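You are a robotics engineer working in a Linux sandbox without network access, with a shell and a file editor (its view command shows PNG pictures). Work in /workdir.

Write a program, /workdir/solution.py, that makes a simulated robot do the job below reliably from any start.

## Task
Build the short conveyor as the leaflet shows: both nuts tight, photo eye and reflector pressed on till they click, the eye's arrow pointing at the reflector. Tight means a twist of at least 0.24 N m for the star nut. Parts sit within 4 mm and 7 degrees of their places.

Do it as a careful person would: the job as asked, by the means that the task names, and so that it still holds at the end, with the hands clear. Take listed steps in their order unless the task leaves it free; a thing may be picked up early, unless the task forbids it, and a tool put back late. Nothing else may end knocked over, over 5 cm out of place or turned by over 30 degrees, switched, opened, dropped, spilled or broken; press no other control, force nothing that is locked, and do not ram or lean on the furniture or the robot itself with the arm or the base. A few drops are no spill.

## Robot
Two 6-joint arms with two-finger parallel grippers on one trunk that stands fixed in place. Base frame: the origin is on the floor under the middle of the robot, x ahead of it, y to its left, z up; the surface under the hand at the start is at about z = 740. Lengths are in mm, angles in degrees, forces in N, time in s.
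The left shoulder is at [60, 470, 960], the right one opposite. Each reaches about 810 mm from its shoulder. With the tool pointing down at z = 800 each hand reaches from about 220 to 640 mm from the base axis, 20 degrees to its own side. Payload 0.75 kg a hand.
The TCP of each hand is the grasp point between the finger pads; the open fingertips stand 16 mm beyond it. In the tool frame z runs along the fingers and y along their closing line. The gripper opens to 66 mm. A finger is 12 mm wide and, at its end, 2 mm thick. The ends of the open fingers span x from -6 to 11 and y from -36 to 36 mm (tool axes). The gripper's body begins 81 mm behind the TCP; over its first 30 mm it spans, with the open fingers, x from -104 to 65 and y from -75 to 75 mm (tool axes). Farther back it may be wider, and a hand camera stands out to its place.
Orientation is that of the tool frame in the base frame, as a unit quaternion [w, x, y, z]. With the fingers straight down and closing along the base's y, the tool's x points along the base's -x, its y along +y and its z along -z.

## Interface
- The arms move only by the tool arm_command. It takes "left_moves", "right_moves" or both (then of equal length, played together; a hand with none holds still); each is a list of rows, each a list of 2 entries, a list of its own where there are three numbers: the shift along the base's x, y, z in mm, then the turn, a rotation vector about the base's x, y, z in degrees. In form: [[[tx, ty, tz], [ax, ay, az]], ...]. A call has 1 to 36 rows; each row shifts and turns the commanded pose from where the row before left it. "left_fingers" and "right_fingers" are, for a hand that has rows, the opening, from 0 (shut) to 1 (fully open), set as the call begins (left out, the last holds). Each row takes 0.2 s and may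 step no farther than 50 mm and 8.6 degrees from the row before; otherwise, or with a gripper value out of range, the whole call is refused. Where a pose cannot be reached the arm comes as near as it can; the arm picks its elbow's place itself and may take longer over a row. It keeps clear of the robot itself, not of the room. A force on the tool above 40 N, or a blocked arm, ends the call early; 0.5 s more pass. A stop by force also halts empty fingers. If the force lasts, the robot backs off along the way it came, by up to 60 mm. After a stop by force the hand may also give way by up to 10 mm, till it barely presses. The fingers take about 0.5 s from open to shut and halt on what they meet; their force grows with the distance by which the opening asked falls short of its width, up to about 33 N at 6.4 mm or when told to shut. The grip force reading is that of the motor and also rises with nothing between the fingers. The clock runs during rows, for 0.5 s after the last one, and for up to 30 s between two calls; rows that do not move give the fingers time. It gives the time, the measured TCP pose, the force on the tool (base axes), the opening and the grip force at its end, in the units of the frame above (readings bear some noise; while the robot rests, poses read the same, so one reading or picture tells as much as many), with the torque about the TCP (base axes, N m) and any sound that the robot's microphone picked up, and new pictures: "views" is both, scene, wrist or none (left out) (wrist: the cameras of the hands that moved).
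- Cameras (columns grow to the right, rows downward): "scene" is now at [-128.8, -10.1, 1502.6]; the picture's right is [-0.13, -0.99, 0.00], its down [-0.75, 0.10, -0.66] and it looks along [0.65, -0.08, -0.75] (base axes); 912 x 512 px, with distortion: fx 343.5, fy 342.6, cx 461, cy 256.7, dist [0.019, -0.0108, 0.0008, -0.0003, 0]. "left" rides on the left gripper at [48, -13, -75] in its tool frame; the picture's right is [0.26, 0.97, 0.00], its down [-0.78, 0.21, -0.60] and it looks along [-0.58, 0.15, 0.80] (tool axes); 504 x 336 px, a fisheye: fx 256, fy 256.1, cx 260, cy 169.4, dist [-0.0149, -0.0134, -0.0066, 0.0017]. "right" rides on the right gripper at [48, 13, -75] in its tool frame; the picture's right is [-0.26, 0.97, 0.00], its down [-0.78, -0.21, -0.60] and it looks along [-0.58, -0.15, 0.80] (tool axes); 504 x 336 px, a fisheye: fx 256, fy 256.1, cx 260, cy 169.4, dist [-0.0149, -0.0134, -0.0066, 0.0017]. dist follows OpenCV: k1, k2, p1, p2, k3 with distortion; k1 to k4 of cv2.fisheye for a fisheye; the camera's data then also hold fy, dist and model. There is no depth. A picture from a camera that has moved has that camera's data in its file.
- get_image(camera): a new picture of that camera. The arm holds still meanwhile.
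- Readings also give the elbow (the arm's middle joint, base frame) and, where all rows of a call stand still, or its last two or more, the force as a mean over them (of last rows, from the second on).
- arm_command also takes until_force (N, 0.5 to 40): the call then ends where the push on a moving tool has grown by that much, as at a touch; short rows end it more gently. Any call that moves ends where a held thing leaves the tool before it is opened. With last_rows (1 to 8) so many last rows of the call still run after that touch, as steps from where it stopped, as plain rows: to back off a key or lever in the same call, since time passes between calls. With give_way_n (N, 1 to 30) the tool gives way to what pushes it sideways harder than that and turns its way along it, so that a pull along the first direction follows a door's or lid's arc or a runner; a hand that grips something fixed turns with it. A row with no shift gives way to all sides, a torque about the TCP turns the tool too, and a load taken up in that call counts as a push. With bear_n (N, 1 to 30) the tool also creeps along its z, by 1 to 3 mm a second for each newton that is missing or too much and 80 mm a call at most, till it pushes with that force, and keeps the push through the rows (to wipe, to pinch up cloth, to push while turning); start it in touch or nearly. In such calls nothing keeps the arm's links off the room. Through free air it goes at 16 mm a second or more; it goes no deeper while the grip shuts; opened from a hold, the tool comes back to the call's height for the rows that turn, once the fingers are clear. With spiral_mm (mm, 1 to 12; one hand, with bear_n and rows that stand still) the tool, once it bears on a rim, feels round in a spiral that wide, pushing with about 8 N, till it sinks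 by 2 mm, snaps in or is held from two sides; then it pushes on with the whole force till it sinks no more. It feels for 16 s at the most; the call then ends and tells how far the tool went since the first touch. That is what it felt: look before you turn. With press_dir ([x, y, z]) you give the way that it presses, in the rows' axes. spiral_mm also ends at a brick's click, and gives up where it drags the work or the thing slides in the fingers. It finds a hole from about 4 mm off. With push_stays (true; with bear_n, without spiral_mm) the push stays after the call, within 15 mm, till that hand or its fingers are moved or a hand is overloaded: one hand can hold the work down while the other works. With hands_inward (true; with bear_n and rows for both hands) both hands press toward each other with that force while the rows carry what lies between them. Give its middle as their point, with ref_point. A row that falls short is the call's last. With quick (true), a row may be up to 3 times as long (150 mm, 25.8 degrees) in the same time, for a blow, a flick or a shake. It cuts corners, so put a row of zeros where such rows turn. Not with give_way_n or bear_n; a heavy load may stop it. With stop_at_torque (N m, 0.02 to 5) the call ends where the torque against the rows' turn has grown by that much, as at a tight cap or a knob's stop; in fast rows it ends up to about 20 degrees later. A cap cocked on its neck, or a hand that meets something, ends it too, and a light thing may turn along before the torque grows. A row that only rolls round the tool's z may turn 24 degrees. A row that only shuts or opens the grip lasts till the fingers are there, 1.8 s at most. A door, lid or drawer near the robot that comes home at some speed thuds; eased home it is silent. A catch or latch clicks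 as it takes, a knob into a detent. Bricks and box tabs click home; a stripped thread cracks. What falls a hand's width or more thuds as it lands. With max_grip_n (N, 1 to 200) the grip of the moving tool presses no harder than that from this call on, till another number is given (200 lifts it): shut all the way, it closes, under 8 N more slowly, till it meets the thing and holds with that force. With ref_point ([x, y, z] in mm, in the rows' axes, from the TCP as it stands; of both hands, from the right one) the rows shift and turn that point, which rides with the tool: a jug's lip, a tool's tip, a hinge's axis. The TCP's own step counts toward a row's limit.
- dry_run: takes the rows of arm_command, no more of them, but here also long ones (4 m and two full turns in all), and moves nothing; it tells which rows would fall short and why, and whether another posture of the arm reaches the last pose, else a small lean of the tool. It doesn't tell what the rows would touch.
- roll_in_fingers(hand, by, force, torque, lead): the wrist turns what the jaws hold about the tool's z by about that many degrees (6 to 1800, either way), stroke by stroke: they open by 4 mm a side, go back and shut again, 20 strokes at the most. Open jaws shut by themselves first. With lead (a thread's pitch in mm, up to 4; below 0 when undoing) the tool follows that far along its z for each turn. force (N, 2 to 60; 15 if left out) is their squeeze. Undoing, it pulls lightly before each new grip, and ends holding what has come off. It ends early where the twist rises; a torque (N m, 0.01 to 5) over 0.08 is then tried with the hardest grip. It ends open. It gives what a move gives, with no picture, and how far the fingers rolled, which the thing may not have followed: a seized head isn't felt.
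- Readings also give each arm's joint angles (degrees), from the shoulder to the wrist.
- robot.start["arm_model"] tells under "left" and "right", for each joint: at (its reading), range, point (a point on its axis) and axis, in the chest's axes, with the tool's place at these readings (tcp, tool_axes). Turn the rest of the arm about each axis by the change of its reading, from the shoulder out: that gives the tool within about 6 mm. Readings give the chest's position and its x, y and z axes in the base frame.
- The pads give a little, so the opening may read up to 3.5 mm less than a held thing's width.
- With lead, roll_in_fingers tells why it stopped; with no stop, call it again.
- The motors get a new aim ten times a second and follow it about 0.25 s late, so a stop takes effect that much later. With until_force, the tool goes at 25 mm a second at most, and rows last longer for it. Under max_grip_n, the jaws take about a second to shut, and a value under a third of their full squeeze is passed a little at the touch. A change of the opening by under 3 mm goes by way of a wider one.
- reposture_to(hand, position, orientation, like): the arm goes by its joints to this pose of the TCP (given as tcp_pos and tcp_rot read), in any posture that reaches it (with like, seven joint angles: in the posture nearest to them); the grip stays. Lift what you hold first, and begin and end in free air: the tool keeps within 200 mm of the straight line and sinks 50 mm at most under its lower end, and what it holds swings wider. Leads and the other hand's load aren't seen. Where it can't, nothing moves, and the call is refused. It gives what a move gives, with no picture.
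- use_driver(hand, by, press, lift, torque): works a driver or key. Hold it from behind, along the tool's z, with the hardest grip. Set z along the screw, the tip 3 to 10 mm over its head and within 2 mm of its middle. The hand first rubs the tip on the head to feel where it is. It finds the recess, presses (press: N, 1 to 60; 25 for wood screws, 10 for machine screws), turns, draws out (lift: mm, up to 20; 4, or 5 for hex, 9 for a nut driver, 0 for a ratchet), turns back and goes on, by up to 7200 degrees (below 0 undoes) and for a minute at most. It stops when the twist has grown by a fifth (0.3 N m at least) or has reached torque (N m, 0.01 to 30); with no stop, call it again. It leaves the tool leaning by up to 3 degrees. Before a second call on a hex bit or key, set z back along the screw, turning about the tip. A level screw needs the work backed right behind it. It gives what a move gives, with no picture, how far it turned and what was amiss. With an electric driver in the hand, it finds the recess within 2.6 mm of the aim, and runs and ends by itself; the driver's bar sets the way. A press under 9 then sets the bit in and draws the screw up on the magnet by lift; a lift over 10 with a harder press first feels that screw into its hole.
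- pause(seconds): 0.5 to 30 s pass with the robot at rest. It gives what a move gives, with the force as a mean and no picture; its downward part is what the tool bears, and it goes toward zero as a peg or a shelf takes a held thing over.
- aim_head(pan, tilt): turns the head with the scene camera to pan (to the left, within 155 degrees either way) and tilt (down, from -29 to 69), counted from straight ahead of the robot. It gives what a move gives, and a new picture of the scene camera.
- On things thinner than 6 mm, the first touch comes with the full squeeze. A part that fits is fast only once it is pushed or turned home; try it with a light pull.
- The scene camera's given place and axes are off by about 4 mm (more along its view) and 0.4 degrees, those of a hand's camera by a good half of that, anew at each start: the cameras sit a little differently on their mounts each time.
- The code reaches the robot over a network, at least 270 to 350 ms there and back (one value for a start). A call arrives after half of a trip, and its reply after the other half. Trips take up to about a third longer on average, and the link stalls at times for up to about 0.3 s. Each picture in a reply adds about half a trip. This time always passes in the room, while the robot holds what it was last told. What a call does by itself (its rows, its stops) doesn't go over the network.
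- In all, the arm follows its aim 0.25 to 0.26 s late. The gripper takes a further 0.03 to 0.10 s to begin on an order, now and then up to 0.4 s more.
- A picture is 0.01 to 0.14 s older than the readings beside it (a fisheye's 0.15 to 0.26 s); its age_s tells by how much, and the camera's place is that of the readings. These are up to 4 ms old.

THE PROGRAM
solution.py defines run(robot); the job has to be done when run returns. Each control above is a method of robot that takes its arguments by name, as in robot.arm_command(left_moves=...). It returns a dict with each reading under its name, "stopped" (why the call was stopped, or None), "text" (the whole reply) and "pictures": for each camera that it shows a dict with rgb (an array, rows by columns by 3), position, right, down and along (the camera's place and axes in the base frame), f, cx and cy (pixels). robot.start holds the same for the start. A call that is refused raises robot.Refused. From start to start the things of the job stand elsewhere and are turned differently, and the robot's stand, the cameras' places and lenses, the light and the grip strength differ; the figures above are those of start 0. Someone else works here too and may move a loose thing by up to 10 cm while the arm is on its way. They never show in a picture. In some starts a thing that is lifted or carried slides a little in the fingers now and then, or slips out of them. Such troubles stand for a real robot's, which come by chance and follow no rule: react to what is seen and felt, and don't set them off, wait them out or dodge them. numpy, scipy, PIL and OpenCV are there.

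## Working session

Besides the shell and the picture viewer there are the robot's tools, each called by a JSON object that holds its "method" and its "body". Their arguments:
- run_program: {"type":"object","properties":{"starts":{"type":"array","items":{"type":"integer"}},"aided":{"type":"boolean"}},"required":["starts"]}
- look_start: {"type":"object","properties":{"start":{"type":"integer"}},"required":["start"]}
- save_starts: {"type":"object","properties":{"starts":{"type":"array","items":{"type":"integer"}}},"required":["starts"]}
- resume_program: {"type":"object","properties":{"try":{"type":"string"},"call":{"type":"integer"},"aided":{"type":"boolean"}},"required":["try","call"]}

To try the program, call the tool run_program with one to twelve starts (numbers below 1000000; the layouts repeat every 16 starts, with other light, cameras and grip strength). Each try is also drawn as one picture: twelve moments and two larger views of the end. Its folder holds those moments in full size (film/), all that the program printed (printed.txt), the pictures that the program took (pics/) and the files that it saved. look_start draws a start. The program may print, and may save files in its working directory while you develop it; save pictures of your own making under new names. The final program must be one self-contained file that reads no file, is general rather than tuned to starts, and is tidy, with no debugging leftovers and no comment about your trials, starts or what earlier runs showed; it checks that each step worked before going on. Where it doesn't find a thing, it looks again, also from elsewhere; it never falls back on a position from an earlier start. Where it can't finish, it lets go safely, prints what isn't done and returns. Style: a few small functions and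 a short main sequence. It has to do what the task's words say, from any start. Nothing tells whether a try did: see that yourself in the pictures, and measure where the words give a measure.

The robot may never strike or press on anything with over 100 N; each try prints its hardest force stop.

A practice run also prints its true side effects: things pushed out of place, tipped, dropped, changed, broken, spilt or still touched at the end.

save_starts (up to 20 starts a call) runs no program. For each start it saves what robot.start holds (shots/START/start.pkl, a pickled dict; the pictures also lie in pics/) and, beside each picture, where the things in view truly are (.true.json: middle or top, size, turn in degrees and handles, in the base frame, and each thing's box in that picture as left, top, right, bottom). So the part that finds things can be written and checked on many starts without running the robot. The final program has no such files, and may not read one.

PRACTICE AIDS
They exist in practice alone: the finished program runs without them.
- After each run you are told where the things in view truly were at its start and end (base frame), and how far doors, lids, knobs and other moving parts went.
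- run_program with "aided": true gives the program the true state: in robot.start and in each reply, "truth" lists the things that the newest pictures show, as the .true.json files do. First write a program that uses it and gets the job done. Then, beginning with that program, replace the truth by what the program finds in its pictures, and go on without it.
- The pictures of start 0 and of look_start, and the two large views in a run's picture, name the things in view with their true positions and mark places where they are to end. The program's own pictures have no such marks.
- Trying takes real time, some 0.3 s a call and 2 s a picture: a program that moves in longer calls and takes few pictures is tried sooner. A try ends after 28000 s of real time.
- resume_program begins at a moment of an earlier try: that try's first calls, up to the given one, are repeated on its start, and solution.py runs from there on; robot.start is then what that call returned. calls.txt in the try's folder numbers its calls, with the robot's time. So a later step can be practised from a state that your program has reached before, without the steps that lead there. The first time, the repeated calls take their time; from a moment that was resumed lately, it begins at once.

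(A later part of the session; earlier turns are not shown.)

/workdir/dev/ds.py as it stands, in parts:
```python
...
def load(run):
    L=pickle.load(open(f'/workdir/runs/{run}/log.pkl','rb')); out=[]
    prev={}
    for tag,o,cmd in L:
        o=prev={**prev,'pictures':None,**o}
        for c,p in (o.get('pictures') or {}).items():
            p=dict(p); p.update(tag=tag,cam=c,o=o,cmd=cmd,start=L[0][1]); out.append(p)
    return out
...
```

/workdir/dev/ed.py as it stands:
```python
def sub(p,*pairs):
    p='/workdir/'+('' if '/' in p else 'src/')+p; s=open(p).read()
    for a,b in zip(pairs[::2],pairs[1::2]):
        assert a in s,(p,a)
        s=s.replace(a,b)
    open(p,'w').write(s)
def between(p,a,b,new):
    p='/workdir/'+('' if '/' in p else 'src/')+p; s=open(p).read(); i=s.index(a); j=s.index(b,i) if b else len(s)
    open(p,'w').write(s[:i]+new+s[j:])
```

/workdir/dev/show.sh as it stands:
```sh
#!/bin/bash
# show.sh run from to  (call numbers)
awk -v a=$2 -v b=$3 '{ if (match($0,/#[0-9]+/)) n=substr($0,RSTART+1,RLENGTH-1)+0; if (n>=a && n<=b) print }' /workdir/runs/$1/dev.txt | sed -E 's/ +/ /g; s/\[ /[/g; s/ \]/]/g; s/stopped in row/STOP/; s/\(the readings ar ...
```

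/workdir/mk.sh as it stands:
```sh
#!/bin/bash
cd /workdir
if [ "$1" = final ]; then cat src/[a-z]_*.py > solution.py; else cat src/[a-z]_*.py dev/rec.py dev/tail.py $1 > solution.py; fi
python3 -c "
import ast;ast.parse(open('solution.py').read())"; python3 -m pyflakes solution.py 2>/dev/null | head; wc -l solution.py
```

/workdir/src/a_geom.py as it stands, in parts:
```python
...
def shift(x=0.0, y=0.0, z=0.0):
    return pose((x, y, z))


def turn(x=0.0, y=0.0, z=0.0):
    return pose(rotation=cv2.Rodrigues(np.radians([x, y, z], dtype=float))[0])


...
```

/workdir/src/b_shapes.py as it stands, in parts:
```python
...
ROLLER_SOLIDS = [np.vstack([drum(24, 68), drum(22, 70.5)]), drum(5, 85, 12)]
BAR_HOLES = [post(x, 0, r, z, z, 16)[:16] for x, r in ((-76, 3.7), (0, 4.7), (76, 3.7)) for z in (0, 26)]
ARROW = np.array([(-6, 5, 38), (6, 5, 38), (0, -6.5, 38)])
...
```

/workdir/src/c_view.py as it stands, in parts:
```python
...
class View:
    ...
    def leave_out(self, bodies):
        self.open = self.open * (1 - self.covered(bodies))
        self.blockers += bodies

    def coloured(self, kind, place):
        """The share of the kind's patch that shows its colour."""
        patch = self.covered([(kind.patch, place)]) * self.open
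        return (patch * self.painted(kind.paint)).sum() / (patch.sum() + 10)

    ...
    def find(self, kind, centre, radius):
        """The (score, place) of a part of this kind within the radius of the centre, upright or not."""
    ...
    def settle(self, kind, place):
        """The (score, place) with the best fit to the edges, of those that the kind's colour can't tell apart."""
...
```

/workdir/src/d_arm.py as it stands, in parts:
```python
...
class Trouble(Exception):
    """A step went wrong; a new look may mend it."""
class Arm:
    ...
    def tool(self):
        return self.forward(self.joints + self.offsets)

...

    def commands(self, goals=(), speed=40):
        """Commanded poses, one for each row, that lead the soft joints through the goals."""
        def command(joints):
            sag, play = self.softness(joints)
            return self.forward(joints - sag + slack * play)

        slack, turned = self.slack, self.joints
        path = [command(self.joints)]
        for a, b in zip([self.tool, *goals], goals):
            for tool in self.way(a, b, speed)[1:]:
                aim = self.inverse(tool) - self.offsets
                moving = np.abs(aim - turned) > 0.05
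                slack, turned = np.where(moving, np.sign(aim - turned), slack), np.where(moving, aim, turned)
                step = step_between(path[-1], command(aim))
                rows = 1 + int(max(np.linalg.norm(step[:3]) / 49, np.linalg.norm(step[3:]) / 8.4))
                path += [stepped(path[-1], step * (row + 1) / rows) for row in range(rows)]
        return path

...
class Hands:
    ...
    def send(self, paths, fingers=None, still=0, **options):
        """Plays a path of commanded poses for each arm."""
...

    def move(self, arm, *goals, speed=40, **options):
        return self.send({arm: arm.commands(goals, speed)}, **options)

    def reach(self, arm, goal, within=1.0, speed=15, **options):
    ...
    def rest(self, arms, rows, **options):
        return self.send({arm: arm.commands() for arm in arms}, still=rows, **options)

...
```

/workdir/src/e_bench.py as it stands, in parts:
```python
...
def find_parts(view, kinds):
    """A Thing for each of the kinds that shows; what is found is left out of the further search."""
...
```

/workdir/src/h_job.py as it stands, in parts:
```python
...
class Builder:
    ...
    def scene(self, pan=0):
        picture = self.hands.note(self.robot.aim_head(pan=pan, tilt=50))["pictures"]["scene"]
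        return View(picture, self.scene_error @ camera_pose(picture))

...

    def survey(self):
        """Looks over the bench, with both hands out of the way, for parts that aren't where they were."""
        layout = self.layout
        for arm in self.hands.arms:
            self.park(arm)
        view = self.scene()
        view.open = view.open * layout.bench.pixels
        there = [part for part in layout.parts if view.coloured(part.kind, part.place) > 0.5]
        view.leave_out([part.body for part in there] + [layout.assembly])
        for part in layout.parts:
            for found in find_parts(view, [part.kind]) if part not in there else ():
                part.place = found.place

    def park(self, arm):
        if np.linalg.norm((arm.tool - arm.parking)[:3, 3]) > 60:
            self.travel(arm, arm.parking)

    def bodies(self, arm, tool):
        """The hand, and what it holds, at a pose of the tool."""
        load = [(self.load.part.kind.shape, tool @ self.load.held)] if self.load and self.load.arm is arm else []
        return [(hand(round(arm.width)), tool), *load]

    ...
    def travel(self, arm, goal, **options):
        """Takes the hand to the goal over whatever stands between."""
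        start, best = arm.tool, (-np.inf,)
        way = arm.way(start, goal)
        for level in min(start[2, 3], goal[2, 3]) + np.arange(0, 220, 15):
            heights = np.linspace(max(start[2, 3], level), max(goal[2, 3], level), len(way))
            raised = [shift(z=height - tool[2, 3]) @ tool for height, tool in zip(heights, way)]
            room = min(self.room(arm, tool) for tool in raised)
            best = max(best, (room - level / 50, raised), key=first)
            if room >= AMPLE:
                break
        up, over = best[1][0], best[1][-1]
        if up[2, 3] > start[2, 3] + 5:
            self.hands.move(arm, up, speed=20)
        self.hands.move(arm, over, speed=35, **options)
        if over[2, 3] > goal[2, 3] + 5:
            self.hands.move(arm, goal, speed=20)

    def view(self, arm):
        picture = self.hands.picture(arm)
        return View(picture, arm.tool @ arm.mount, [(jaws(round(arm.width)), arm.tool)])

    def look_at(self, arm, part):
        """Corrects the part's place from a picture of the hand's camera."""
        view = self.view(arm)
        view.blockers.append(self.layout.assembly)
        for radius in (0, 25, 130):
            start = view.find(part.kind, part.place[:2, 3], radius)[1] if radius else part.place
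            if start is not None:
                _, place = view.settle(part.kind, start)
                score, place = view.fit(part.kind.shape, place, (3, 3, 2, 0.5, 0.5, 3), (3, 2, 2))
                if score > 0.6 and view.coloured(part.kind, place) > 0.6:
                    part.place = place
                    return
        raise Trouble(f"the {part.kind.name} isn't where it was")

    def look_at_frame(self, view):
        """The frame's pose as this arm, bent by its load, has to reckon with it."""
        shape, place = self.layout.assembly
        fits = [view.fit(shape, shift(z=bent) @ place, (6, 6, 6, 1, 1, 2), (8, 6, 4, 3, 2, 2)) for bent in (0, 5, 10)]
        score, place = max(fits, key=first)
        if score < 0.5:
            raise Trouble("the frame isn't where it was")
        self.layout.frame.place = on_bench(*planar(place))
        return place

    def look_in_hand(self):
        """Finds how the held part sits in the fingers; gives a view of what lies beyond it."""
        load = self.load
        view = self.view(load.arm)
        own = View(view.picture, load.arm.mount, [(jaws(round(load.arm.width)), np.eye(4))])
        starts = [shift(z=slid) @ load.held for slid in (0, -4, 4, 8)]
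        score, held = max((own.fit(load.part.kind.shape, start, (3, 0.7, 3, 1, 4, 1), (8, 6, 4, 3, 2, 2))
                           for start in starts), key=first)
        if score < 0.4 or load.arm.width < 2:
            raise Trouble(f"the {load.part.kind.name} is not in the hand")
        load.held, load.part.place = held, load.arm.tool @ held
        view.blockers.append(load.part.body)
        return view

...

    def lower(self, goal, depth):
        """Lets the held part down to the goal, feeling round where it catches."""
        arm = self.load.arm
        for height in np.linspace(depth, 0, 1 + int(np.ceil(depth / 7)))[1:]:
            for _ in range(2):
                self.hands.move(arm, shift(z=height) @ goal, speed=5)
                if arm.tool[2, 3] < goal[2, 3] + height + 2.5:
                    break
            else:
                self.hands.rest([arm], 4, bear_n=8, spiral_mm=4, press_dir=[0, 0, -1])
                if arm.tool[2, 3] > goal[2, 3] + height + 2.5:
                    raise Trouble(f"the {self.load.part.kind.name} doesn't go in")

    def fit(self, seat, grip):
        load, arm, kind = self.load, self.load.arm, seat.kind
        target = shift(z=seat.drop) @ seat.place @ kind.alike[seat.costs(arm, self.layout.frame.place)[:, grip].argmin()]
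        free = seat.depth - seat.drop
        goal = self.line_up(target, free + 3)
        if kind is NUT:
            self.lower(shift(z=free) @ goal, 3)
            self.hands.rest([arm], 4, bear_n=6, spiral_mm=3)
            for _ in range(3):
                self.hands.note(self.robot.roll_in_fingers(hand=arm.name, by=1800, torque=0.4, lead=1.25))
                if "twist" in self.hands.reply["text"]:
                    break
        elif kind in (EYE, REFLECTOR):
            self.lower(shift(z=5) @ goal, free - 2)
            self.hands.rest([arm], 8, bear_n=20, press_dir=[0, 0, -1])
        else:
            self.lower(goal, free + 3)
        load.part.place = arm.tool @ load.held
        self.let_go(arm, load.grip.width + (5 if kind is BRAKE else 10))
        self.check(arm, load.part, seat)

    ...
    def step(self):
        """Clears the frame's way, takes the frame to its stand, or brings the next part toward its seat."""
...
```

View /workdir/start0/pics/000_scene.png

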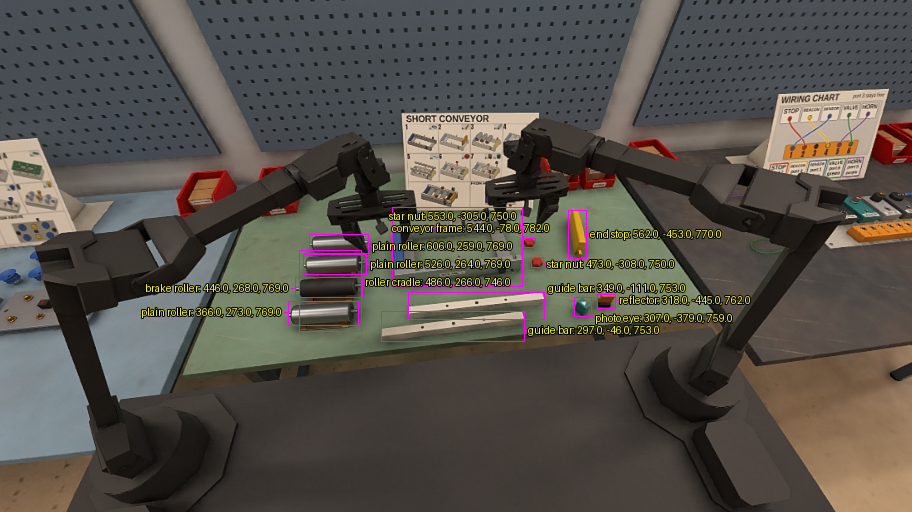

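```bash
cd /workdir && dev/show.sh 011_start7 205 262 170 | head -120
```

```text
>step #205 t527
 >carry #205 t527 plain roller[613.3 312.3 769.1 4.1 0.] seat1 
 >pick #205 t527 plain roller[613.3 312.3 769.1 4.1 0.] seat1 
 >travel #205 t527 left [591.9 328. 864.4 92. 15.6]
 . #206 z124 err [-0.3 -0.8 7.2 -0.4 -0.3 -0.1] F [-15. 4. 0.] w 65.8 
 >look_at #206 t536 left plain roller[613.3 312.3 769.1 4.1 0.]
 fit 0207_0 0.93 [-0. -0.6 0.2 -0. -0. 0.1]
 T plain roller est-true [2.1 -2.3 0.2] yaw 8.2 true 8 tilt 90 [612. 315. 769.]
 >travel #207 t537 left [601.8 320.5 821.3 96.1 15.6]
 . #208 z96 err [-2.2 -0.2 -1. -0.2 -0. -0.2] F [-15. 4. 2.] w 65.8 
 . #209 z81 err [2.3 -1.3 1.2 -0.1 0.1 -0.] F [-15. 3. 4.] w 65.8 
 >look_at #209 t540 left plain roller[614.1 312.7 769.2 8.2 0.]
 fit 0210_0 0.80 [-0. -0. 0.1 0. -0. 0.]
 T plain roller est-true [2.8 -2.9 0.4] yaw 8.2 true 8 tilt 90 [612. 315. 769.]
 >close_in #210 t541 left [612.7 313.4 778.1 96.1 15.6] 64
 . #211 z65 err [4.6 -1.1 3.3 -0.2 -0.7 -0.] F [-16. 4. 3.] w 65.8 
 . #212 z65 err [3.5 -1.4 1. -0.1 -0.6 -0.] F [15. -3. -6.] w 65.8 
 . #213 z65 err [-0.6 -0.3 1.3 0.1 -0.2 -0.1] F [17. -4. -6.] w 65.8 
 . #214 z48 err [0.2 -0.6 0.4 0.1 -0.1 0.1] F [-15. 5. 4.] w 65.8 
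 . #215 z38 err [0.9 -0.2 0.7 0. -0.2 0.1] F [-16. 3. 5.] w 65.8 
 <pick plan(6.3 left g5 [612.7 313.4 778.1 96.1 15.6] None)
 >fit #216 t550 seat1 
 >line_up #216 t550 [-114. 0. 43. 0. 42.] 34
 >outlook #216 t550 [513.3 4.5 839. 83.7 43.]
 <outlook [513.3 44.5 839. 83.7 43.]
 >travel #216 t550 left [513.3 44.5 839. 83.7 43.]
 . #217 z128 err [-4.6 -0. -4.3 0.1 0.9 -0.2] F [0. -0. -12.] w 47.7 
 . #218 z128 err [0.8 1.4 -1. -0.4 0. 0.4] F [-12. 13. 1.] w 47.7 
 . #219 z99 err [0.3 -1.6 0.4 -0.2 -0.2 -0.] F [1. -2. 3.] w 47.7 
 >look_in_hand #219 t562
 fit 0220_0 0.65 [0.7 0.4 -1.4 -0. 0.4 -0.1]
 fit 0220_1 0.71 [1.5 0.4 2.3 0. 0.3 -0.1]
 fit 0220_2 0.48 [-0. 0.1 -2.3 -0.1 -1.5 -0.4]
 fit 0220_3 0.43 [-0.1 -0.6 -0.9 -0.1 0.7 -0.]
 T plain roller est-true [2.8 -0.6 1.6] yaw -179.6 true 0 tilt 90 [516. 44. 831.]
 >look_at_frame #220 t562 
 fit 0220_4 0.84 [1. 1.2 0.2 -0. -0. 0.2]
 fit 0220_5 0.81 [0.7 1.5 -4. 0.1 0.2 0.2]
 fit 0220_6 0.22 [1.1 -0.1 -1. 0.1 0.1 0.2]
 T frame est-true [2.6 -0.4 2.2] yaw -179.4 true -179 tilt 1 [404. 4. 780.]
 <look_at_frame [406.6 3.6 740.2 -179.4 0.]
 >travel #220 t562 left [515. 4.3 837.9 83.6 43.]
 . #221 z113 err [-0.5 -0.7 -2.4 0.2 -0.1 -0.5] F [3. -4. -12.] w 47.7 
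 . #222 z113 err [-0.3 0.1 2.5 -0.3 0. 0.] F [-12. 18. -1.] w 47.7 
 . #223 z98 err [-0. -0.9 0.7 -0.3 0.2 -0.] F [1. -1. 2.] w 47.7 
 >look_in_hand #223 t567
 fit 0224_0 0.73 [0.8 0. -0.1 -0. -0.2 -0.]
 fit 0224_1 0.76 [1.5 0. 3.5 0. -0.2 0.]
 fit 0224_2 0.74 [0.1 0.1 -3.7 -0. -0.2 -0.1]
 fit 0224_3 0.36 [-0.2 -0.8 -1.2 -0.1 0.4 0.1]
 T plain roller est-true [1.9 0.5 1.9] yaw -179.3 true 0 tilt 90 [518. 5. 830.]
 fit 0224_4 0.76 [-0. -0.1 0.1 -0. -0. -0.]
 . #225 z91 err [1. -0.7 1.3 -0.1 -0.2 0.2] F [-11. 17. 1.] w 47.7 
 . #226 z86 err [1.2 -2.2 1.8 -0.2 -0.4 -0.2] F [-6. 6. 0.] w 47.7 
 . #227 z83 err [0.6 -0.5 -0.4 0.1 -0.2 -0.2] F [0. -1. 3.] w 47.7 
 <line_up [515.1 2.6 788.9 83.7 43.]
 >lower #227 t571 [515.1 2.6 788.9 83.7 43.] 34
 . #228 z76 err [0.4 1.6 -1.4 0.3 -0.1 0.] F [1. -3. 3.] w 47.7 
 . #229 z69 err [0.4 1.3 1.1 -0.1 -0.1 0.3] F [-11. 14. 2.] w 47.7 
 . #230 z62 err [1.8 -0.9 1.1 0. -0.4 0.1] F [-9. 12. 4.] w 47.7 
 . #231 z56 err [2.5 -0.7 5.1 -0.2 -0.7 0.2] F [0. -2. 6.] w 47.7 
 . #232 z56 err [2.4 -0.7 4.7 -0.5 -0.5 0.1] F [-2. 0. 9.] w 47.7 
 . #234 z49 err [0.2 -0.4 1.6 0.5 0.2 -0.5] F [-14. 20. 1.] w 47.3 
 >let_go #234 t584 left 58
 . #236 z85 err [3.5 -3. 12.2 -1.6 -1. 0.3] F [11. -14. -7.] w 58.4 
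 >check #236 t588 left plain roller[520.8 4.3 785. 179.7 41.8] seat1
 >look_at_frame #238 t590 
 fit 0238_0 0.90 [0.1 1.7 0.7 0. -0.4 -0.2]
 fit 0238_1 0.89 [-0.6 2.5 -3.7 0. -0.3 -0.2]
 fit 0238_2 0.31 [3.1 3. 2.6 0.1 -0.5 0.1]
 T frame est-true [2.4 1.4 2.7] yaw -179.6 true -179 tilt 1 [404. 4. 780.]
 <look_at_frame [406.7 5.4 740.7 -179.6 0.4]
 fit 0238_3 0.82 [-0. 0.3 -0.2 0. 0. 0.]
 T plain roller est-true [1.7 2.1 2.] yaw -179.6 true -179 tilt 90 [519. 4. 777.]
>survey #238 t590
 >travel #238 t590 left [200. 564. 1050. -160. 0.]
 . #239 z112 err [1.2 -2.2 8.7 -0.6 -0.4 0.2] F [6. -8. -7.] w 65.9 
 . #240 z310 err [-2.5 -2.6 -6.8 -0.2 0.4 -0.5] F [-6. -3. -7.] w 65.9 
>step #241 t601
 >carry #241 t601 plain roller[217.2 -411.8 768.9 -0.3 0.] seat2 
 >pick #241 t601 plain roller[217.2 -411.8 768.9 -0.3 0.] seat2 
 >travel #241 t601 right [266. -394.8 853.4 94.8 31.5]
 . #242 z113 err [-0. 0.2 0.4 -0.3 -0.2 0.4] F [-9. -4. 2.] w 66.1 
 >look_at #242 t612 right plain roller[217.2 -411.8 768.9 -0.3 0.]
 fit 0243_0 0.11 [-0.1 -0. 0.1 0. 0. 0.1]
 fit 0243_1 0.07 [0. -0.1 -0. 0. -0. 0.1]
 fit 0243_2 0.33 [0. -0.1 0. -0. -0. -0.]
 !look_at the plain roller isn't where it was
 !pick the plain roller isn't where it was
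 !carry the plain roller isn't where it was
 !step the plain roller isn't where it was
>clear_hands #243 t613
 >let_go #243 t613 right 66
 . #245 z152 err [-0.7 -0.4 -2. -0.1 -0.1 0.] F [-0. 0. -10.] w 66.1 
>survey #245 t618
 >travel #245 t618 right [200. -564. 1050. 160. 0.]
 . #246 z310 err [-1. 1.5 2.1 -0.4 -0.5 -0.2] F [4. -1. -7.] w 66.1 
>step #247 t626
 >carry #247 t626 plain roller[217.2 -411.8 768.9 -0.3 0.] seat2 
 >pick #247 t626 plain roller[217.2 -411.8 768.9 -0.3 0.] seat2 
 >travel #247 t626 right [266. -394.8 853.4 94.8 31.5]
 . #248 z113 err [2. 0.2 -0.4 0.3 -0.3 0.] F [-8. -4. 2.] w 66.1 
 >look_at #248 t634 right plain roller[217.2 -411.8 768.9 -0.3 0.]
 fit 0249_0 0.46 [-0. -0. 0. -0. -0. -0.]
 fit 0249_1 0.10 [0. -0. -0. 0. -0. 0.1]
 fit 0249_2 0.38 [0.1 -0. -0. -0. 0. -0.]
 !look_at the plain roller isn't where it was
 !pick the plain roller isn't where it was
 !carry the plain roller isn't where it was
 !step the plain roller isn't where it was
>clear_hands #249 t635
 >let_go #249 t635 right 66
 . #251 z151 err [-0.1 0.4 -1.3 0. 0.2 0.] F [1. -2. -9.] w 66.1 
>survey #251 t640
 >travel #251 t640 right [200. -564. 1050. 160. 0.]
 . #252 z310 err [-0.4 1.5 3. 0.2 -0.1 -0.2] F [3. -0. -8.] w 66.1 
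>step #253 t648
 >carry #253 t648 plain roller[217.2 -411.8 768.9 -0.3 0.] seat2 
 >pick #253 t648 plain roller[217.2 -411.8 768.9 -0.3 0.] seat2 
 >travel #253 t648 right [266. -394.8 853.4 94.8 31.5]
```

```bash
cd /workdir && cat dev/t28.py dev/sol.py dev/lg.py dev/ov.py; ls dev
```

```text
from sol import *
np.set_printoptions(precision=0)
K={k.name:k for k in KIT}
def lean(T): return np.degrees(np.arccos(np.clip(-T[2,2],-1,1)))
W=pickle.load(open('/tmp/survey.pkl','rb'))
for s in map(int,sys.argv[1:]):
    L=calls(f'008_start{s}'); st=opened(L[0][4]); arms=[Arm(n,st) for n in('left','right')]
    p=pic([c[4] for c in L if c[1]=='scene'][0],'scene'); b=Bench(View(p,camera_pose(p))); T=[Thing(K[n],P) for n,P in W[s]]; t0=time.time()
    lay=Layout(arms,b,T); F=lay.stand; lay.frame.place=F; out=[]
    for seat in SEATS:
        if seat.kind.raised:
            part=lay.nearest(lay.parts,seat,[F]); p=lay.plan(part,seat,[F]); lay.parts.remove(part); out.append(f'{part.place[0,3]:.0f}:{p.cost:.1f}/{lean(p.pick):.0f}')
        else: out.append('%.1f'%min(seat.costs(a,F).min() for a in arms))
    print(s,'edge',GRID[b.inside[:,225]>0,225,0].min(),planar(F),'over %.0f'%-least(b.inside,FRAME,F),'cradle %.0f'%least(lay.cradle,FRAME,F),*out,'%.0fs'%(time.time()-t0))
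import glob,sys,os,time,json,pickle
sys.path.insert(0,'/workdir/dev')
for _f in sorted(glob.glob('/workdir/src/[a-z]_*.py')):
    exec(compile(open(_f).read(),_f,'exec'))
from lg import *
np.set_printoptions(precision=2, suppress=True, linewidth=170)
def overlay(v,items,s=2,rot=True):
    im=cv2.resize(v.picture['rgb'][:,:,::-1],None,fx=s,fy=s,interpolation=cv2.INTER_CUBIC)
    for it in items:
        for u in v.edges(it[0],it[1])[1]: cv2.circle(im,(int((u[0]+.5)*s*16-8),int((u[1]+.5)*s*16-8)),12,it[2] if len(it)>2 else (255,0,255),-1,cv2.LINE_AA,4)
    return np.ascontiguousarray(im[::-1,::-1]) if rot and v.picture['model']=='fisheye' else im
def sheet(ims,cols,out='/tmp/a.png',scale=1):
    H=max(i.shape[0] for i in ims);W=max(i.shape[1] for i in ims)
    ims=[np.pad(i,((0,H-i.shape[0]),(0,W-i.shape[1]),(0,0))) for i in ims]
    while len(ims)%cols: ims.append(np.zeros_like(ims[0]))
    im=np.vstack([np.hstack(ims[i:i+cols]) for i in range(0,len(ims),cols)])
    cv2.imwrite(out,cv2.resize(im,None,fx=scale,fy=scale,interpolation=cv2.INTER_AREA))
def scatter(x,y,cols,sizes,title,W=400,H=210,yr=None):
    im=np.full((H,W,3),255,np.uint8); x0,x1=x.min(),x.max()+1e-6; y0,y1=yr or (y.min(),y.max()+1e-6)
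    st=10**np.floor(np.log10((y1-y0)/2)); st*=(5 if (y1-y0)/st>15 else 1)
    for g in np.arange(np.ceil(y0/st)*st,y1,st):
        v=int(H-10-(g-y0)/(y1-y0)*(H-25)); cv2.line(im,(0,v),(W,v),(220,220,220)); cv2.putText(im,f'{g:.1f}',(0,v),0,.33,(0,0,0))
    for a,b,c,s in zip(x,y,cols,sizes): cv2.circle(im,(int(30+(a-x0)/(x1-x0)*(W-40)),int(H-10-(b-y0)/(y1-y0)*(H-25))),int(s),tuple(map(int,c)),-1)
    cv2.putText(im,f'{title} x {x0:.0f}..{x1:.0f}',(40,11),0,.38,(0,0,0)); return im
import pickle,cv2,numpy as np
def calls(run):
    f=open(f'/workdir/runs/{run}/log.pkl','rb'); out=[]
    while True:
        try: out.append(pickle.load(f))
        except Exception: return out
def pic(o,c):
    p=dict(o['pictures'][c])
    if p['rgb'].ndim<3: p['rgb']=cv2.imdecode(p['rgb'],1)
    return p
def opened(o): return {**o,'pictures':{c:pic(o,c) for c in o['pictures']}}
# usage: ov.py run id[:crop] ...   (id = NNNN_k or NNNN for the bare picture)
import sys,pickle,glob,cv2,numpy as np
sys.path.insert(0,'/workdir/dev')
from lg import *
def sheet(ims,cols,out='/tmp/a.png'):
    H=max(i.shape[0] for i in ims);W=max(i.shape[1] for i in ims)
    ims=[np.pad(i,((0,H-i.shape[0]),(0,W-i.shape[1]),(0,0))) for i in ims]
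    while len(ims)%cols: ims.append(np.zeros_like(ims[0]))
    cv2.imwrite(out,np.vstack([np.hstack(ims[i:i+cols]) for i in range(0,len(ims),cols)]))
ims=[];run=None;s=1.3;cols=2;crop=None;cache={};gain=1
for a in sys.argv[1:]:
    if 'start' in a: run=a; C=cache.setdefault(run,calls(run)); continue
    if a.startswith('s='): s=float(a[2:]); continue
    if a.startswith('g='): gain=float(a[2:]); continue
    if a.startswith('c='): cols=int(a[2:]); continue
    if a.startswith('crop='): crop=[int(x) for x in a[5:].split(',')] if a[5:] else None; continue
    n=int(a.split('_')[0].rstrip('lr')); o=C[n][4]
    cam=[c for c in o['pictures'] if a[-1] not in 'lr' or c[0]==a[-1]][0]; p=pic(o,cam)
    im=cv2.resize(np.uint8(np.clip(p['rgb'][:,:,::-1]*float(gain),0,255)),None,fx=s,fy=s,interpolation=cv2.INTER_CUBIC)
    lab=a
    fs=sorted(glob.glob(f'/workdir/runs/{run}/ov/{n:04d}_{a.split("_")[1]}.pkl')) if '_' in a else []
    for f,col in zip(fs,[(255,0,255),(255,255,0),(0,255,0),(0,128,255)]*3):
        d=pickle.load(open(f,'rb')); lab+=f' {d[3]:.2f}'
        for u in d[5]: cv2.circle(im,(int((u[0]+.5)*s*16-8),int((u[1]+.5)*s*16-8)),9,col,-1,cv2.LINE_AA,4)
    if cam!='scene': im=np.ascontiguousarray(im[::-1,::-1])
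    if crop: im=np.ascontiguousarray(im[int(crop[1]*s):int(crop[3]*s),int(crop[0]*s):int(crop[2]*s)])
    cv2.putText(im,run[-7:]+' '+lab,(4,14),0,.45,(0,255,255)); ims.append(im)
sheet(ims,min(cols,len(ims)))
__pycache__
base.py
cam.py
ds.py
ed.py
edge.py
lay.py
lg.py
mont.py
ov.py
rec.py
shapes.py
show.sh
sol.py
t1.py
t10.py
t11.py
t12.py
t13.py
t14.py
t15.py
t16.py
t17.py
t18.py
t19.py
t2.py
t20.py
t21.py
t22.py
t23.py
t24.py
t25.py
t26.py
t27.py
t28.py
t3.py
t4.py
t5.py
t6.py
t7.py
t8.py
t9.py
tail.py
x_collect.py
x_drag.py
```

```bash
cd /workdir && cat > /tmp/e.py <<'E'
import sys; sys.path.insert(0,'/workdir/dev')
from ed import *
sub('b_shapes.py','((-76, 3.7), (0, 4.7), (76, 3.7))','((-76, 3.3), (0, 4.5), (76, 3.3))')
sub('d_arm.py','''                rows = 1 + int(max(np.linalg.norm(step[:3]) / 49, np.linalg.norm(step[3:]) / 8.4))''',
'''                rows = 1 + int(max(np.linalg.norm(step[:3]) / (speed + 12), np.linalg.norm(step[3:]) / 8.4))''',
'def commands(self, goals=(), speed=40):','def commands(self, goals=(), speed=30):',
'''    def move(self, arm, *goals, speed=40, **options):
        return self.send({arm: arm.commands(goals, speed)}, **options)
''','''    def move(self, arm, *goals, speed=30, **options):
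        return self.send({arm: arm.commands(goals, speed)}, **options)
''')
between('h_job.py','    def survey(self):','    def park(self','''    def survey(self):
        """Looks over the bench, with both hands out of the way, for parts that aren't where they were."""
        def evidence(part):
            edges, _ = view.fit(part.kind.shape, part.place, (3, 3, 1, 0.3, 0.3, 3), (3, 2, 2))
            return max(view.coloured(part.kind, part.place), edges - 0.15)

        layout = self.layout
        for arm in self.hands.arms:
            self.park(arm)
        view = self.scene()
        view.open = view.open * layout.bench.pixels
        view.leave_out([layout.assembly])
        there = {part: evidence(part) for part in layout.parts}
        view.leave_out([part.body for part in there if there[part] > 0.5])
        for part in there:
            for found in find_parts(view, [part.kind]) if there[part] <= 0.5 else ():
                view.blockers.pop()
                if evidence(found) > there[part] + 0.2:
                    part.place = found.place

''')
between('h_job.py','        up, over = best[1][0]','    def view(self','''        up, over = best[1][0], best[1][-1]
        if up[2, 3] > start[2, 3] + 5:
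            self.hands.move(arm, up, speed=15)
        self.hands.move(arm, over, speed=20 if self.load else 30, **options)
        if over[2, 3] > goal[2, 3] + 5:
            self.hands.move(arm, goal, speed=15)

''')
between('h_job.py','    def look_at(self','    def look_at_frame','''    def look_at(self, arm, part):
        """Corrects the part's place from a picture of the hand's camera."""
        view = self.view(arm)
        view.blockers.append(self.layout.assembly)
        for radius, needed in ((0, 0.75), (25, 0.6), (130, 0.6)):
            place = view.find(part.kind, part.place[:2, 3], radius)[1] if radius else part.place
            if place is not None:
                place = view.settle(part.kind, place)[1] if radius else place
                score, place = view.fit(part.kind.shape, place, (5, 5, 2, 0.5, 0.5, 4), (8, 6, 4, 3, 2, 2))
                if score > needed and view.coloured(part.kind, place) > 0.6:
                    part.place = place
                    return
        raise Trouble(f"the {part.kind.name} isn't where it was")

''')
between('h_job.py','        starts = [shift(z=slid)','        if score < 0.4 or','''        shape, down = load.part.kind.shape, -load.arm.tool[2, :3]
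        score, held = own.fit(shape, load.held, (1.5, 0.5, 1.5, 0.5, 1.5, 0.5), (4, 3, 2, 2))
        for slid, tipped in itertools.product((0, -4, 4, 8, 13), (0, -6, 6)) if score < 0.75 else ():
            start = shift(*slid * down) @ turn(y=tipped) @ load.held
            other, place = own.fit(shape, start, (3, 0.7, 3, 1, 4, 1), (8, 6, 4, 3, 2, 2))
            score, held = max((score, held), (other - 0.05, place), key=first)
''')
between('h_job.py','    def lower(self','    def fit(self','''    def lower(self, goal, depth, short=3.5):
        """Lets the held part down toward the goal, feeling round where it catches."""
        def left_over():
            return arm.tool[2, 3] - goal[2, 3]

        arm = self.load.arm
        for height in np.linspace(depth, 0, 1 + int(np.ceil(depth / 7)))[1:]:
            self.hands.move(arm, shift(z=height) @ goal, speed=5)
            if left_over() > height + 3.5:
                self.hands.rest([arm], 4, bear_n=8, spiral_mm=4, press_dir=[0, 0, -1])
                if left_over() > height + short:
                    return False
        return True

''')
sub('h_job.py','''            self.lower(goal, free + 3)
''','''            self.lower(goal, free + 3)
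        self.hands.rest([arm], 2, views="wrist")
''')
E
python3 /tmp/e.py && ./mk.sh && cd dev && python3 t28.py 0 1 2 3 4 5 7 9 13
```

```text
1450 solution.py
0 edge 256.0 [375.  30. 180.] over 56 cradle 48 0.1 524:4.8/10 603:1.7/25 387:4.4/31 445:2.9/0 1.2 1.1 1.0 0.8 0.4 0.7 24s
1 edge 252.0 [ 375.   30. -170.] over 64 cradle 160 0.0 416:3.9/23 572:1.3/10 651:1.9/30 493:3.0/0 1.4 1.2 1.4 0.8 0.3 0.7 6s
2 edge 256.0 [375.  15. 180.] over 60 cradle 20 0.1 403:7.2/20 556:2.0/10 634:2.8/31 480:3.2/0 1.1 1.1 0.8 0.8 0.4 0.7 5s
3 edge 260.0 [ 375.   30. -170.] over 72 cradle 140 0.0 413:3.9/23 574:1.2/10 655:2.6/30 493:3.0/0 1.4 1.2 1.4 0.8 0.3 0.7 5s
4 edge 216.0 [375.  30. 180.] over 16 cradle 72 0.1 584:4.6/10 508:1.2/16 377:2.7/30 434:2.8/0 1.2 1.1 1.0 0.8 0.4 0.7 8s
5 edge 260.0 [ 375.   30. -170.] over 72 cradle 117 0.0 403:3.8/20 549:1.2/10 620:1.1/23 477:2.9/0 1.4 1.2 1.4 0.8 0.3 0.7 5s
7 edge 252.0 [ 375.   30. -170.] over 64 cradle 60 0.0 454:3.8/23 610:4.3/16 674:9.2/37 532:2.9/0 1.4 1.2 1.4 0.8 0.3 0.7 5s
9 edge 252.0 [375.  30. 180.] over 52 cradle 40 0.1 435:4.5/16 589:2.4/16 664:6.2/37 511:2.8/0 1.2 1.1 1.0 0.8 0.4 0.7 5s
13 edge 256.0 [ 375.   30. -170.] over 68 cradle 183 0.0 442:3.8/23 602:2.0/16 681:5.5/36 521:3.0/0 1.4 1.2 1.4 0.8 0.3 0.7 5s
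```

{"method": "run_program", "body": {"starts": [0,1,2,4,5,7], "aided": true}}

```text
start 0: the program ran to its end; ended at 1569 s after 556 calls; force stops 0; side effects: none; picture: runs/012_start0/film.png
truly, at the start (base frame, mm): conveyor frame middle [544.0, -78.0, 782.0], turned -88.0 degrees; plain roller middle [366.0, 273.0, 769.0], turned -3.0 degrees; plain roller middle [526.0, 264.0, 769.0], turned -3.0 degrees; plain roller middle [606.0, 259.0, 769.0], turned -3.0 degrees; brake roller middle [446.0, 268.0, 769.0], turned -3.0 degrees; end stop middle [562.0, -453.0, 770.0], turned 79.0 degrees; guide bar middle [297.0, -46.0, 753.0], turned -89.0 degrees; guide bar middle [349.0, -111.0, 753.0], turned 90.0 degrees; star nut middle [473.0, -308.0, 750.0], turned -145.0 degrees; star nut middle [553.0, -305.0, 750.0], turned -129.0 degrees; photo eye middle [307.0, -379.0, 759.0], turned 30.0 degrees; reflector middle [318.0, -445.0, 762.0], turned 81.0 degrees; roller cradle middle [486.0, 266.0, 746.0], turned -93.0 degrees
truly, at the end (base frame, mm): conveyor frame middle [373.0, 27.0, 780.0], turned -177.0 degrees; plain roller middle [487.0, 33.0, 777.0], turned 0.0 degrees; plain roller middle [411.0, 28.0, 776.0], turned 3.0 degrees; plain roller middle [334.0, 24.0, 775.0], turned -176.0 degrees; brake roller middle [259.0, 21.0, 774.0], turned -177.0 degrees; end stop middle [216.0, 17.0, 790.0], turned -177.0 degrees; guide bar middle [368.0, 109.0, 801.0], turned 4.0 degrees; guide bar middle [378.0, -55.0, 801.0], turned 3.0 degrees; star nut middle [367.0, 109.0, 830.0], turned 44.0 degrees; star nut middle [377.0, -55.0, 831.0], turned 130.0 degrees; photo eye middle [307.0, -379.0, 759.0], turned 30.0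 degrees; reflector middle [252.0, 89.0, 815.0], turned -176.0 degrees
Trouble: the frame isn't where it was
Trouble: the reflector isn't where it was
Trouble: the reflector isn't where it was
Trouble: the reflector isn't where it was
Not done: the reflector
Not done: the photo eye
sim 1568 cpu 171

start 1: the program ran to its end; ended at 1403 s after 504 calls; force stops 4, the hardest at 40 N; side effects: none; picture: runs/012_start1/film.png
truly, at the start (base frame, mm): conveyor frame middle [512.0, 47.0, 782.0], turned -88.0 degrees; plain roller middle [425.0, 383.0, 769.0], turned 4.0 degrees; plain roller middle [584.0, 396.0, 769.0], turned 4.0 degrees; plain roller middle [664.0, 402.0, 769.0], turned 4.0 degrees; brake roller middle [504.0, 390.0, 769.0], turned 4.0 degrees; end stop middle [653.0, -296.0, 770.0], turned 148.0 degrees; guide bar middle [302.0, 69.0, 753.0], turned -88.0 degrees; guide bar middle [351.0, 14.0, 753.0], turned -88.0 degrees; star nut middle [436.0, -217.0, 750.0], turned -5.0 degrees; star nut middle [525.0, -202.0, 750.0], turned -173.0 degrees; photo eye middle [304.0, -257.0, 759.0], turned -46.0 degrees; reflector middle [418.0, -281.0, 762.0], turned -67.0 degrees; roller cradle middle [544.0, 393.0, 746.0], turned -86.0 degrees
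truly, at the end (base frame, mm): conveyor frame middle [365.0, 42.0, 780.0], turned -173.0 degrees; plain roller middle [478.0, 57.0, 778.0], turned 6.0 degrees; plain roller middle [404.0, 48.0, 776.0], turned 6.0 degrees; plain roller middle [327.0, 39.0, 775.0], turned -173.0 degrees; brake roller middle [252.0, 30.0, 774.0], turned -173.0 degrees; end stop middle [211.0, 24.0, 790.0], turned -173.0 degrees; guide bar middle [355.0, 124.0, 801.0], turned 7.0 degrees; guide bar middle [374.0, -39.0, 801.0], turned -173.0 degrees; star nut middle [374.0, -39.0, 831.0], turned 133.0 degrees; star nut middle [355.0, 124.0, 830.0], turned 27.0 degrees; photo eye middle [304.0, -257.0, 759.0], turned -46.0 degrees; reflector middle [418.0, -281.0, 762.0], turned -67.0 degrees
Trouble: the frame isn't where it was
Trouble: stopped in row 4 (left hand): the force on the tool passed its limit at 40 N (the readings are from after the stop); the commanded pose is now the measured one
Trouble: stopped in row 6 (left hand): the force on the tool passed its limit at 40 N (the readings are from after the stop); the commanded pose is now the measured one
Trouble: the star nut isn't where it was
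Not done: the star nut
Not done: the reflector
Not done: the photo eye
sim 1402 cpu 153

start 2: the program ran to its end; ended at 1095 s after 426 calls; force stops 2, the hardest at 40 N; side effects: cv guide1 is still touched; picture: runs/012_start2/film.png
truly, at the start (base frame, mm): conveyor frame middle [543.0, -73.0, 782.0], turned -95.0 degrees; plain roller middle [399.0, 222.0, 769.0], turned 14.0 degrees; plain roller middle [554.0, 260.0, 769.0], turned 14.0 degrees; plain roller middle [632.0, 279.0, 769.0], turned 14.0 degrees; brake roller middle [477.0, 241.0, 769.0], turned 14.0 degrees; end stop middle [616.0, -459.0, 770.0], turned 89.0 degrees; guide bar middle [301.0, -76.0, 753.0], turned -87.0 degrees; guide bar middle [364.0, -75.0, 753.0], turned -88.0 degrees; star nut middle [482.0, -345.0, 750.0], turned -123.0 degrees; star nut middle [387.0, -388.0, 750.0], turned -104.0 degrees; photo eye middle [353.0, -309.0, 759.0], turned -64.0 degrees; reflector middle [430.0, -522.0, 762.0], turned -19.0 degrees; roller cradle middle [515.0, 250.0, 746.0], turned -76.0 degrees
truly, at the end (base frame, mm): conveyor frame middle [352.0, -87.0, 780.0], turned -178.0 degrees; plain roller middle [391.0, -85.0, 776.0], turned 0.0 degrees; plain roller middle [466.0, -82.0, 777.0], turned 2.0 degrees; plain roller middle [314.0, -89.0, 775.0], turned -178.0 degrees; brake roller middle [238.0, -91.0, 774.0], turned -178.0 degrees; end stop middle [197.0, -91.0, 790.0], turned -178.0 degrees; guide bar middle [350.0, -4.0, 801.0], turned -178.0 degrees; guide bar middle [355.0, -168.0, 802.0], turned -178.0 degrees; star nut middle [328.0, 357.0, 750.0], turned -1.0 degrees; star nut middle [354.0, -168.0, 831.0], turned 114.0 degrees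; photo eye middle [353.0, -309.0, 759.0], turned -64.0 degrees; reflector middle [430.0, -522.0, 762.0], turned -19.0 degrees
Trouble: stopped in row 6 (right hand): the force on the tool passed its limit at 40 N (the readings are from after the stop); the commanded pose is now the measured one
ine 671, in move
    return self.send({arm: arm.commands(goals, speed)}, **options)
           ~~~~~~~~~^^^^^^^^^^^^^^^^^^^^^^^^^^^^^^^^^^^^^^^^^^^^^^
  File "solution.py", line 667, in send
    raise Trouble(stopped)
<run_path>.Trouble: stopped in row 10 (right hand): the force on the tool passed its limit at 40 N (the readings are from after the stop); the commanded pose is now the measured one

sim 1095 cpu 141

start 4: the program ran to its end; ended at 880 s after 338 calls; force stops 1, the hardest at 40 N; side effects: none; picture: runs/012_start4/film.png
truly, at the start (base frame, mm): conveyor frame middle [494.0, -22.0, 782.0], turned -90.0 degrees; plain roller middle [360.0, 280.0, 769.0], turned 20.0 degrees; plain roller middle [510.0, 333.0, 769.0], turned 20.0 degrees; plain roller middle [586.0, 360.0, 769.0], turned 20.0 degrees; brake roller middle [435.0, 307.0, 769.0], turned 20.0 degrees; end stop middle [532.0, -348.0, 770.0], turned 21.0 degrees; guide bar middle [268.0, -59.0, 753.0], turned -90.0 degrees; guide bar middle [341.0, -12.0, 753.0], turned -86.0 degrees; star nut middle [443.0, -274.0, 750.0], turned 67.0 degrees; star nut middle [448.0, -331.0, 750.0], turned -24.0 degrees; photo eye middle [381.0, -343.0, 759.0], turned 70.0 degrees; reflector middle [360.0, -448.0, 762.0], turned -3.0 degrees
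truly, at the end (base frame, mm): conveyor frame middle [385.0, 46.0, 782.0], turned -178.0 degrees; plain roller middle [360.0, 280.0, 769.0], turned 19.0 degrees; plain roller middle [423.0, 46.0, 778.0], turned 2.0 degrees; plain roller middle [500.0, 49.0, 778.0], turned -178.0 degrees; brake roller middle [347.0, 45.0, 778.0], turned -178.0 degrees; end stop middle [230.0, 40.0, 795.0], turned -178.0 degrees; guide bar middle [467.0, -571.0, 753.0], turned -180.0 degrees; guide bar middle [472.0, 541.0, 753.0], turned 0.0 degrees; star nut middle [345.0, 453.0, 750.0], turned -90.0 degrees; star nut middle [448.0, -331.0, 750.0], turned -24.0 degrees; photo eye middle [381.0, -343.0, 759.0], turned 70.0 degrees; reflector middle [295.0, 243.0, 762.0], turned 61.0 degrees
Trouble: the brake roller isn't where it was
Trouble: the brake roller isn't where it was
Trouble: the brake roller isn't where it was
Trouble: the brake roller isn't where it was
Not done: the brake roller
Not done: the guide bar
Not done: the guide bar
Not done: the star nut
Not done: the star nut
Not done: the reflector
Not done: the photo eye
sim 880 cpu 156

start 5: the program ran to its end; ended at 470 s after 154 calls; force stops 0; side effects: none; picture: runs/012_start5/film.png
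truly, at the start (base frame, mm): conveyor frame middle [544.0, 3.0, 782.0], turned -99.0 degrees; plain roller middle [402.0, 440.0, 769.0], turned -26.0 degrees; plain roller middle [546.0, 369.0, 769.0], turned -26.0 degrees; plain roller middle [618.0, 334.0, 769.0], turned -26.0 degrees; brake roller middle [474.0, 404.0, 769.0], turned -26.0 degrees; end stop middle [512.0, -344.0, 770.0], turned -41.0 degrees; guide bar middle [305.0, 191.0, 753.0], turned 87.0 degrees; guide bar middle [364.0, 34.0, 753.0], turned 92.0 degrees; star nut middle [317.0, -200.0, 750.0], turned -91.0 degrees; star nut middle [368.0, -199.0, 750.0], turned 171.0 degrees; photo eye middle [350.0, -288.0, 759.0], turned 16.0 degrees; reflector middle [386.0, -437.0, 762.0], turned -155.0 degrees; roller cradle middle [510.0, 387.0, 746.0], turned -116.0 degrees
truly, at the end (base frame, mm): conveyor frame middle [425.0, 40.0, 782.0], turned -130.0 degrees; plain roller middle [402.0, 440.0, 769.0], turned -26.0 degrees; plain roller middle [546.0, 369.0, 769.0], turned -26.0 degrees; plain roller middle [618.0, 334.0, 769.0], turned -26.0 degrees; brake roller middle [474.0, 404.0, 769.0], turned -26.0 degrees; end stop middle [512.0, -344.0, 770.0], turned -41.0 degrees; guide bar middle [522.0, 605.0, 753.0], turned -179.0 degrees; guide bar middle [502.0, -537.0, 753.0], turned -179.0 degrees; star nut middle [347.0, 242.0, 750.0], turned 1.0 degrees; star nut middle [368.0, -199.0, 750.0], turned 171.0 degrees; photo eye middle [350.0, -288.0, 759.0], turned 16.0 degrees; reflector middle [386.0, -437.0, 762.0], turned -155.0 degrees
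Trouble: the frame isn't where it was
Trouble: the frame isn't where it was
Trouble: the frame isn't where it was
Trouble: the frame isn't where it was
Not done: the end stop
Not done: the plain roller
Not done: the plain roller
Not done: the plain roller
Not done: the brake roller
Not done: the guide bar
Not done: the guide bar
Not done: the star nut
Not done: the star nut
Not done: the reflector
Not done: the photo eye
sim 470 cpu 101

start 7: the program ran to its end; ended at 1478 s after 563 calls; force stops 1, the hardest at 40 N; side effects: cv mirror on the floor; picture: runs/012_start7/film.png
truly, at the start (base frame, mm): conveyor frame middle [542.0, 4.0, 782.0], turned -87.0 degrees; plain roller middle [454.0, 292.0, 769.0], turned 8.0 degrees; plain roller middle [612.0, 315.0, 769.0], turned 8.0 degrees; plain roller middle [691.0, 326.0, 769.0], turned 8.0 degrees; brake roller middle [533.0, 303.0, 769.0], turned 8.0 degrees; end stop middle [551.0, -223.0, 770.0], turned -91.0 degrees; guide bar middle [306.0, -33.0, 753.0], turned -84.0 degrees; guide bar middle [388.0, -16.0, 753.0], turned -89.0 degrees; star nut middle [597.0, -318.0, 750.0], turned 123.0 degrees; star nut middle [532.0, -323.0, 750.0], turned 113.0 degrees; photo eye middle [347.0, -310.0, 759.0], turned -107.0 degrees; reflector middle [359.0, -405.0, 762.0], turned -35.0 degrees
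truly, at the end (base frame, mm): conveyor frame middle [372.0, 33.0, 780.0], turned -169.0 degrees; plain roller middle [485.0, 54.0, 778.0], turned 0.0 degrees; plain roller middle [409.0, 42.0, 776.0], turned 0.0 degrees; plain roller middle [335.0, 28.0, 775.0], turned -169.0 degrees; brake roller middle [260.0, 13.0, 774.0], turned -169.0 degrees; end stop middle [220.0, 4.0, 790.0], turned 11.0 degrees; guide bar middle [387.0, -47.0, 801.0], turned -169.0 degrees; guide bar middle [356.0, 114.0, 801.0], turned -169.0 degrees; star nut middle [366.0, 46.0, 752.0], turned 116.0 degrees; star nut middle [387.0, -47.0, 831.0], turned -44.0 degrees; photo eye middle [347.0, -310.0, 759.0], turned -107.0 degrees; reflector middle [211.0, 369.0, 8.0], turned 179.0 degrees
Trouble: the frame isn't where it was
Trouble: the frame isn't where it was
Trouble: the reflector isn't where it was
Trouble: the reflector isn't where it was
Not done: the reflector
Not done: the photo eye
sim 1478 cpu 178
```

```bash
cd /workdir && grep -nE "^>step|^ >carry|^ >drag|^!|^ *!" runs/012_start0/dev.txt | grep -v "^[0-9]*:>step" | sed -E 's/ +/ /g' | cut -c1-130; grep -E "^ *~" runs/012_start0/dev.txt | sed -E 's/ +/ /g' | cut -c1-330
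```

```text
37: >carry #24 t100 guide bar[ 354.5 -112.6 740. 89.9 0. ] seat5 
82: >carry #43 t172 guide bar[303.1 -47.5 739.8 90.7 0. ] seat6 
129: >carry #64 t218 star nut[ 476.8 -306.5 740. 0. 0. ] seat8 
174: >carry #82 t262 star nut[320. -30. 740. -30. 0.] seat8 
236: >drag #103 t309 
290: >drag #130 t381 
343: >carry #157 t452 end stop[ 568. -451.8 739.8 78.6 0. ] seat0 
430: >carry #194 t518 plain roller[372.2 267.4 769. -1.7 0. ] seat1 
508: >carry #226 t590 plain roller[529.2 258.2 768.9 -3.7 0. ] seat2 
585: >carry #258 t650 plain roller[608.6 255.7 769. -3.1 0. ] seat3 
670: >carry #296 t718 brake roller[450.5 263.7 768.9 176.4 0. ] seat4 
766: >carry #343 t828 guide bar[ 520. -570. 740. 0. 0.] seat5 
854: >carry #386 t924 guide bar[520. 450. 740. 0. 0.] seat6 
938: >carry #426 t1008 star nut[ 556.2 -304.3 740. 4. 0. ] seat7 
1040: >carry #458 t1153 star nut[420. 510. 740. -90. 0.] seat8 
1133: >carry #494 t1389 reflector[ 324.7 -444.6 739.8 90.2 0. ] seat9 
1168: >carry #511 t1426 reflector[ 395. -510. 740. 0. 0.] seat9 
1242: !look_at_frame the frame isn't where it was
1243: !check the frame isn't where it was
1244: !fit the frame isn't where it was
1245: !carry the frame isn't where it was
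1246: !step the frame isn't where it was
1257: >carry #544 t1515 reflector[285.2 76.6 740. 64.3 0. ] seat9 
1263: !look_at the reflector isn't where it was
1264: !pick the reflector isn't where it was
1265: !carry the reflector isn't where it was
1266: !step the reflector isn't where it was
1274: >carry #548 t1533 reflector[285.2 76.6 740. 64.3 0. ] seat9 
1280: !look_at the reflector isn't where it was
1281: !pick the reflector isn't where it was
1282: !carry the reflector isn't where it was
1283: !step the reflector isn't where it was
1291: >carry #552 t1551 reflector[285.2 76.6 740. 64.3 0. ] seat9 
1297: !look_at the reflector isn't where it was
1298: !pick the reflector isn't where it was
1299: !carry the reflector isn't where it was
1300: !step the reflector isn't where it was
 ~ #217 the left tool went since the first touch: [-1.5, 2.1, -15.7] | stopped in row 4 (left hand): it sank and bears again, or is held from two sides; the commanded pose is now the measured one
 ~ #330 the left tool went since the first touch: [1.8, 0.4, -7.7] | stopped in row 4 (left hand): it sank and bears again, or is held from two sides; the commanded pose is now the measured one
 ~ #333 the left tool went since the first touch: [5.4, 0.0, -5.1] | stopped in row 4 (left hand): it sank and bears again, or is held from two sides; the commanded pose is now the measured one
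 ~ #335 the left tool went since the first touch: [-2.2, 12.5, -19.0] | stopped in row 4 (left hand): it sank and bears again, or is held from two sides; the commanded pose is now the measured one
 ~ #376 the right tool went since the first touch: [-1.2, -1.3, -7.6] | stopped in row 4 (right hand): it sank and bears again, or is held from two sides; the commanded pose is now the measured one
 ~ #378 the right tool went since the first touch: [-1.1, -0.9, -4.5]
 ~ #418 the left tool went since the first touch: [0.5, 0.1, -4.7]
 ~ #447 the right tool went since the first touch: [0.7, 0.2, -1.2]
 ~ #448 stopped: the force on the tool changed by as much as was asked; the commanded pose is now the measured one | fingers rolled: 132.0 | strokes: 4
 ~ #449 fingers rolled: 0.0 | strokes: 0 | stopped: the jaws are shut, and hold nothing
 ~ #450 fingers rolled: 0.0 | strokes: 0 | stopped: the jaws are shut, and hold nothing
 ~ #483 the left tool went since the first touch: [0.6, -0.4, -1.0] | stopped in row 4 (left hand): it sank and bears again, or is held from two sides; the commanded pose is now the measured one
 ~ #484 fingers rolled: 176.0 | strokes: 5
 ~ #485 fingers rolled: 0.0 | strokes: 0 | stopped: the grip shut on nothing
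 ~ #486 fingers rolled: 0.0 | strokes: 2 | stopped: the twist at the wrist rose to the torque asked for
 ~ #533 the right tool went since the first touch: [1.0, 0.6, -1.3]
```

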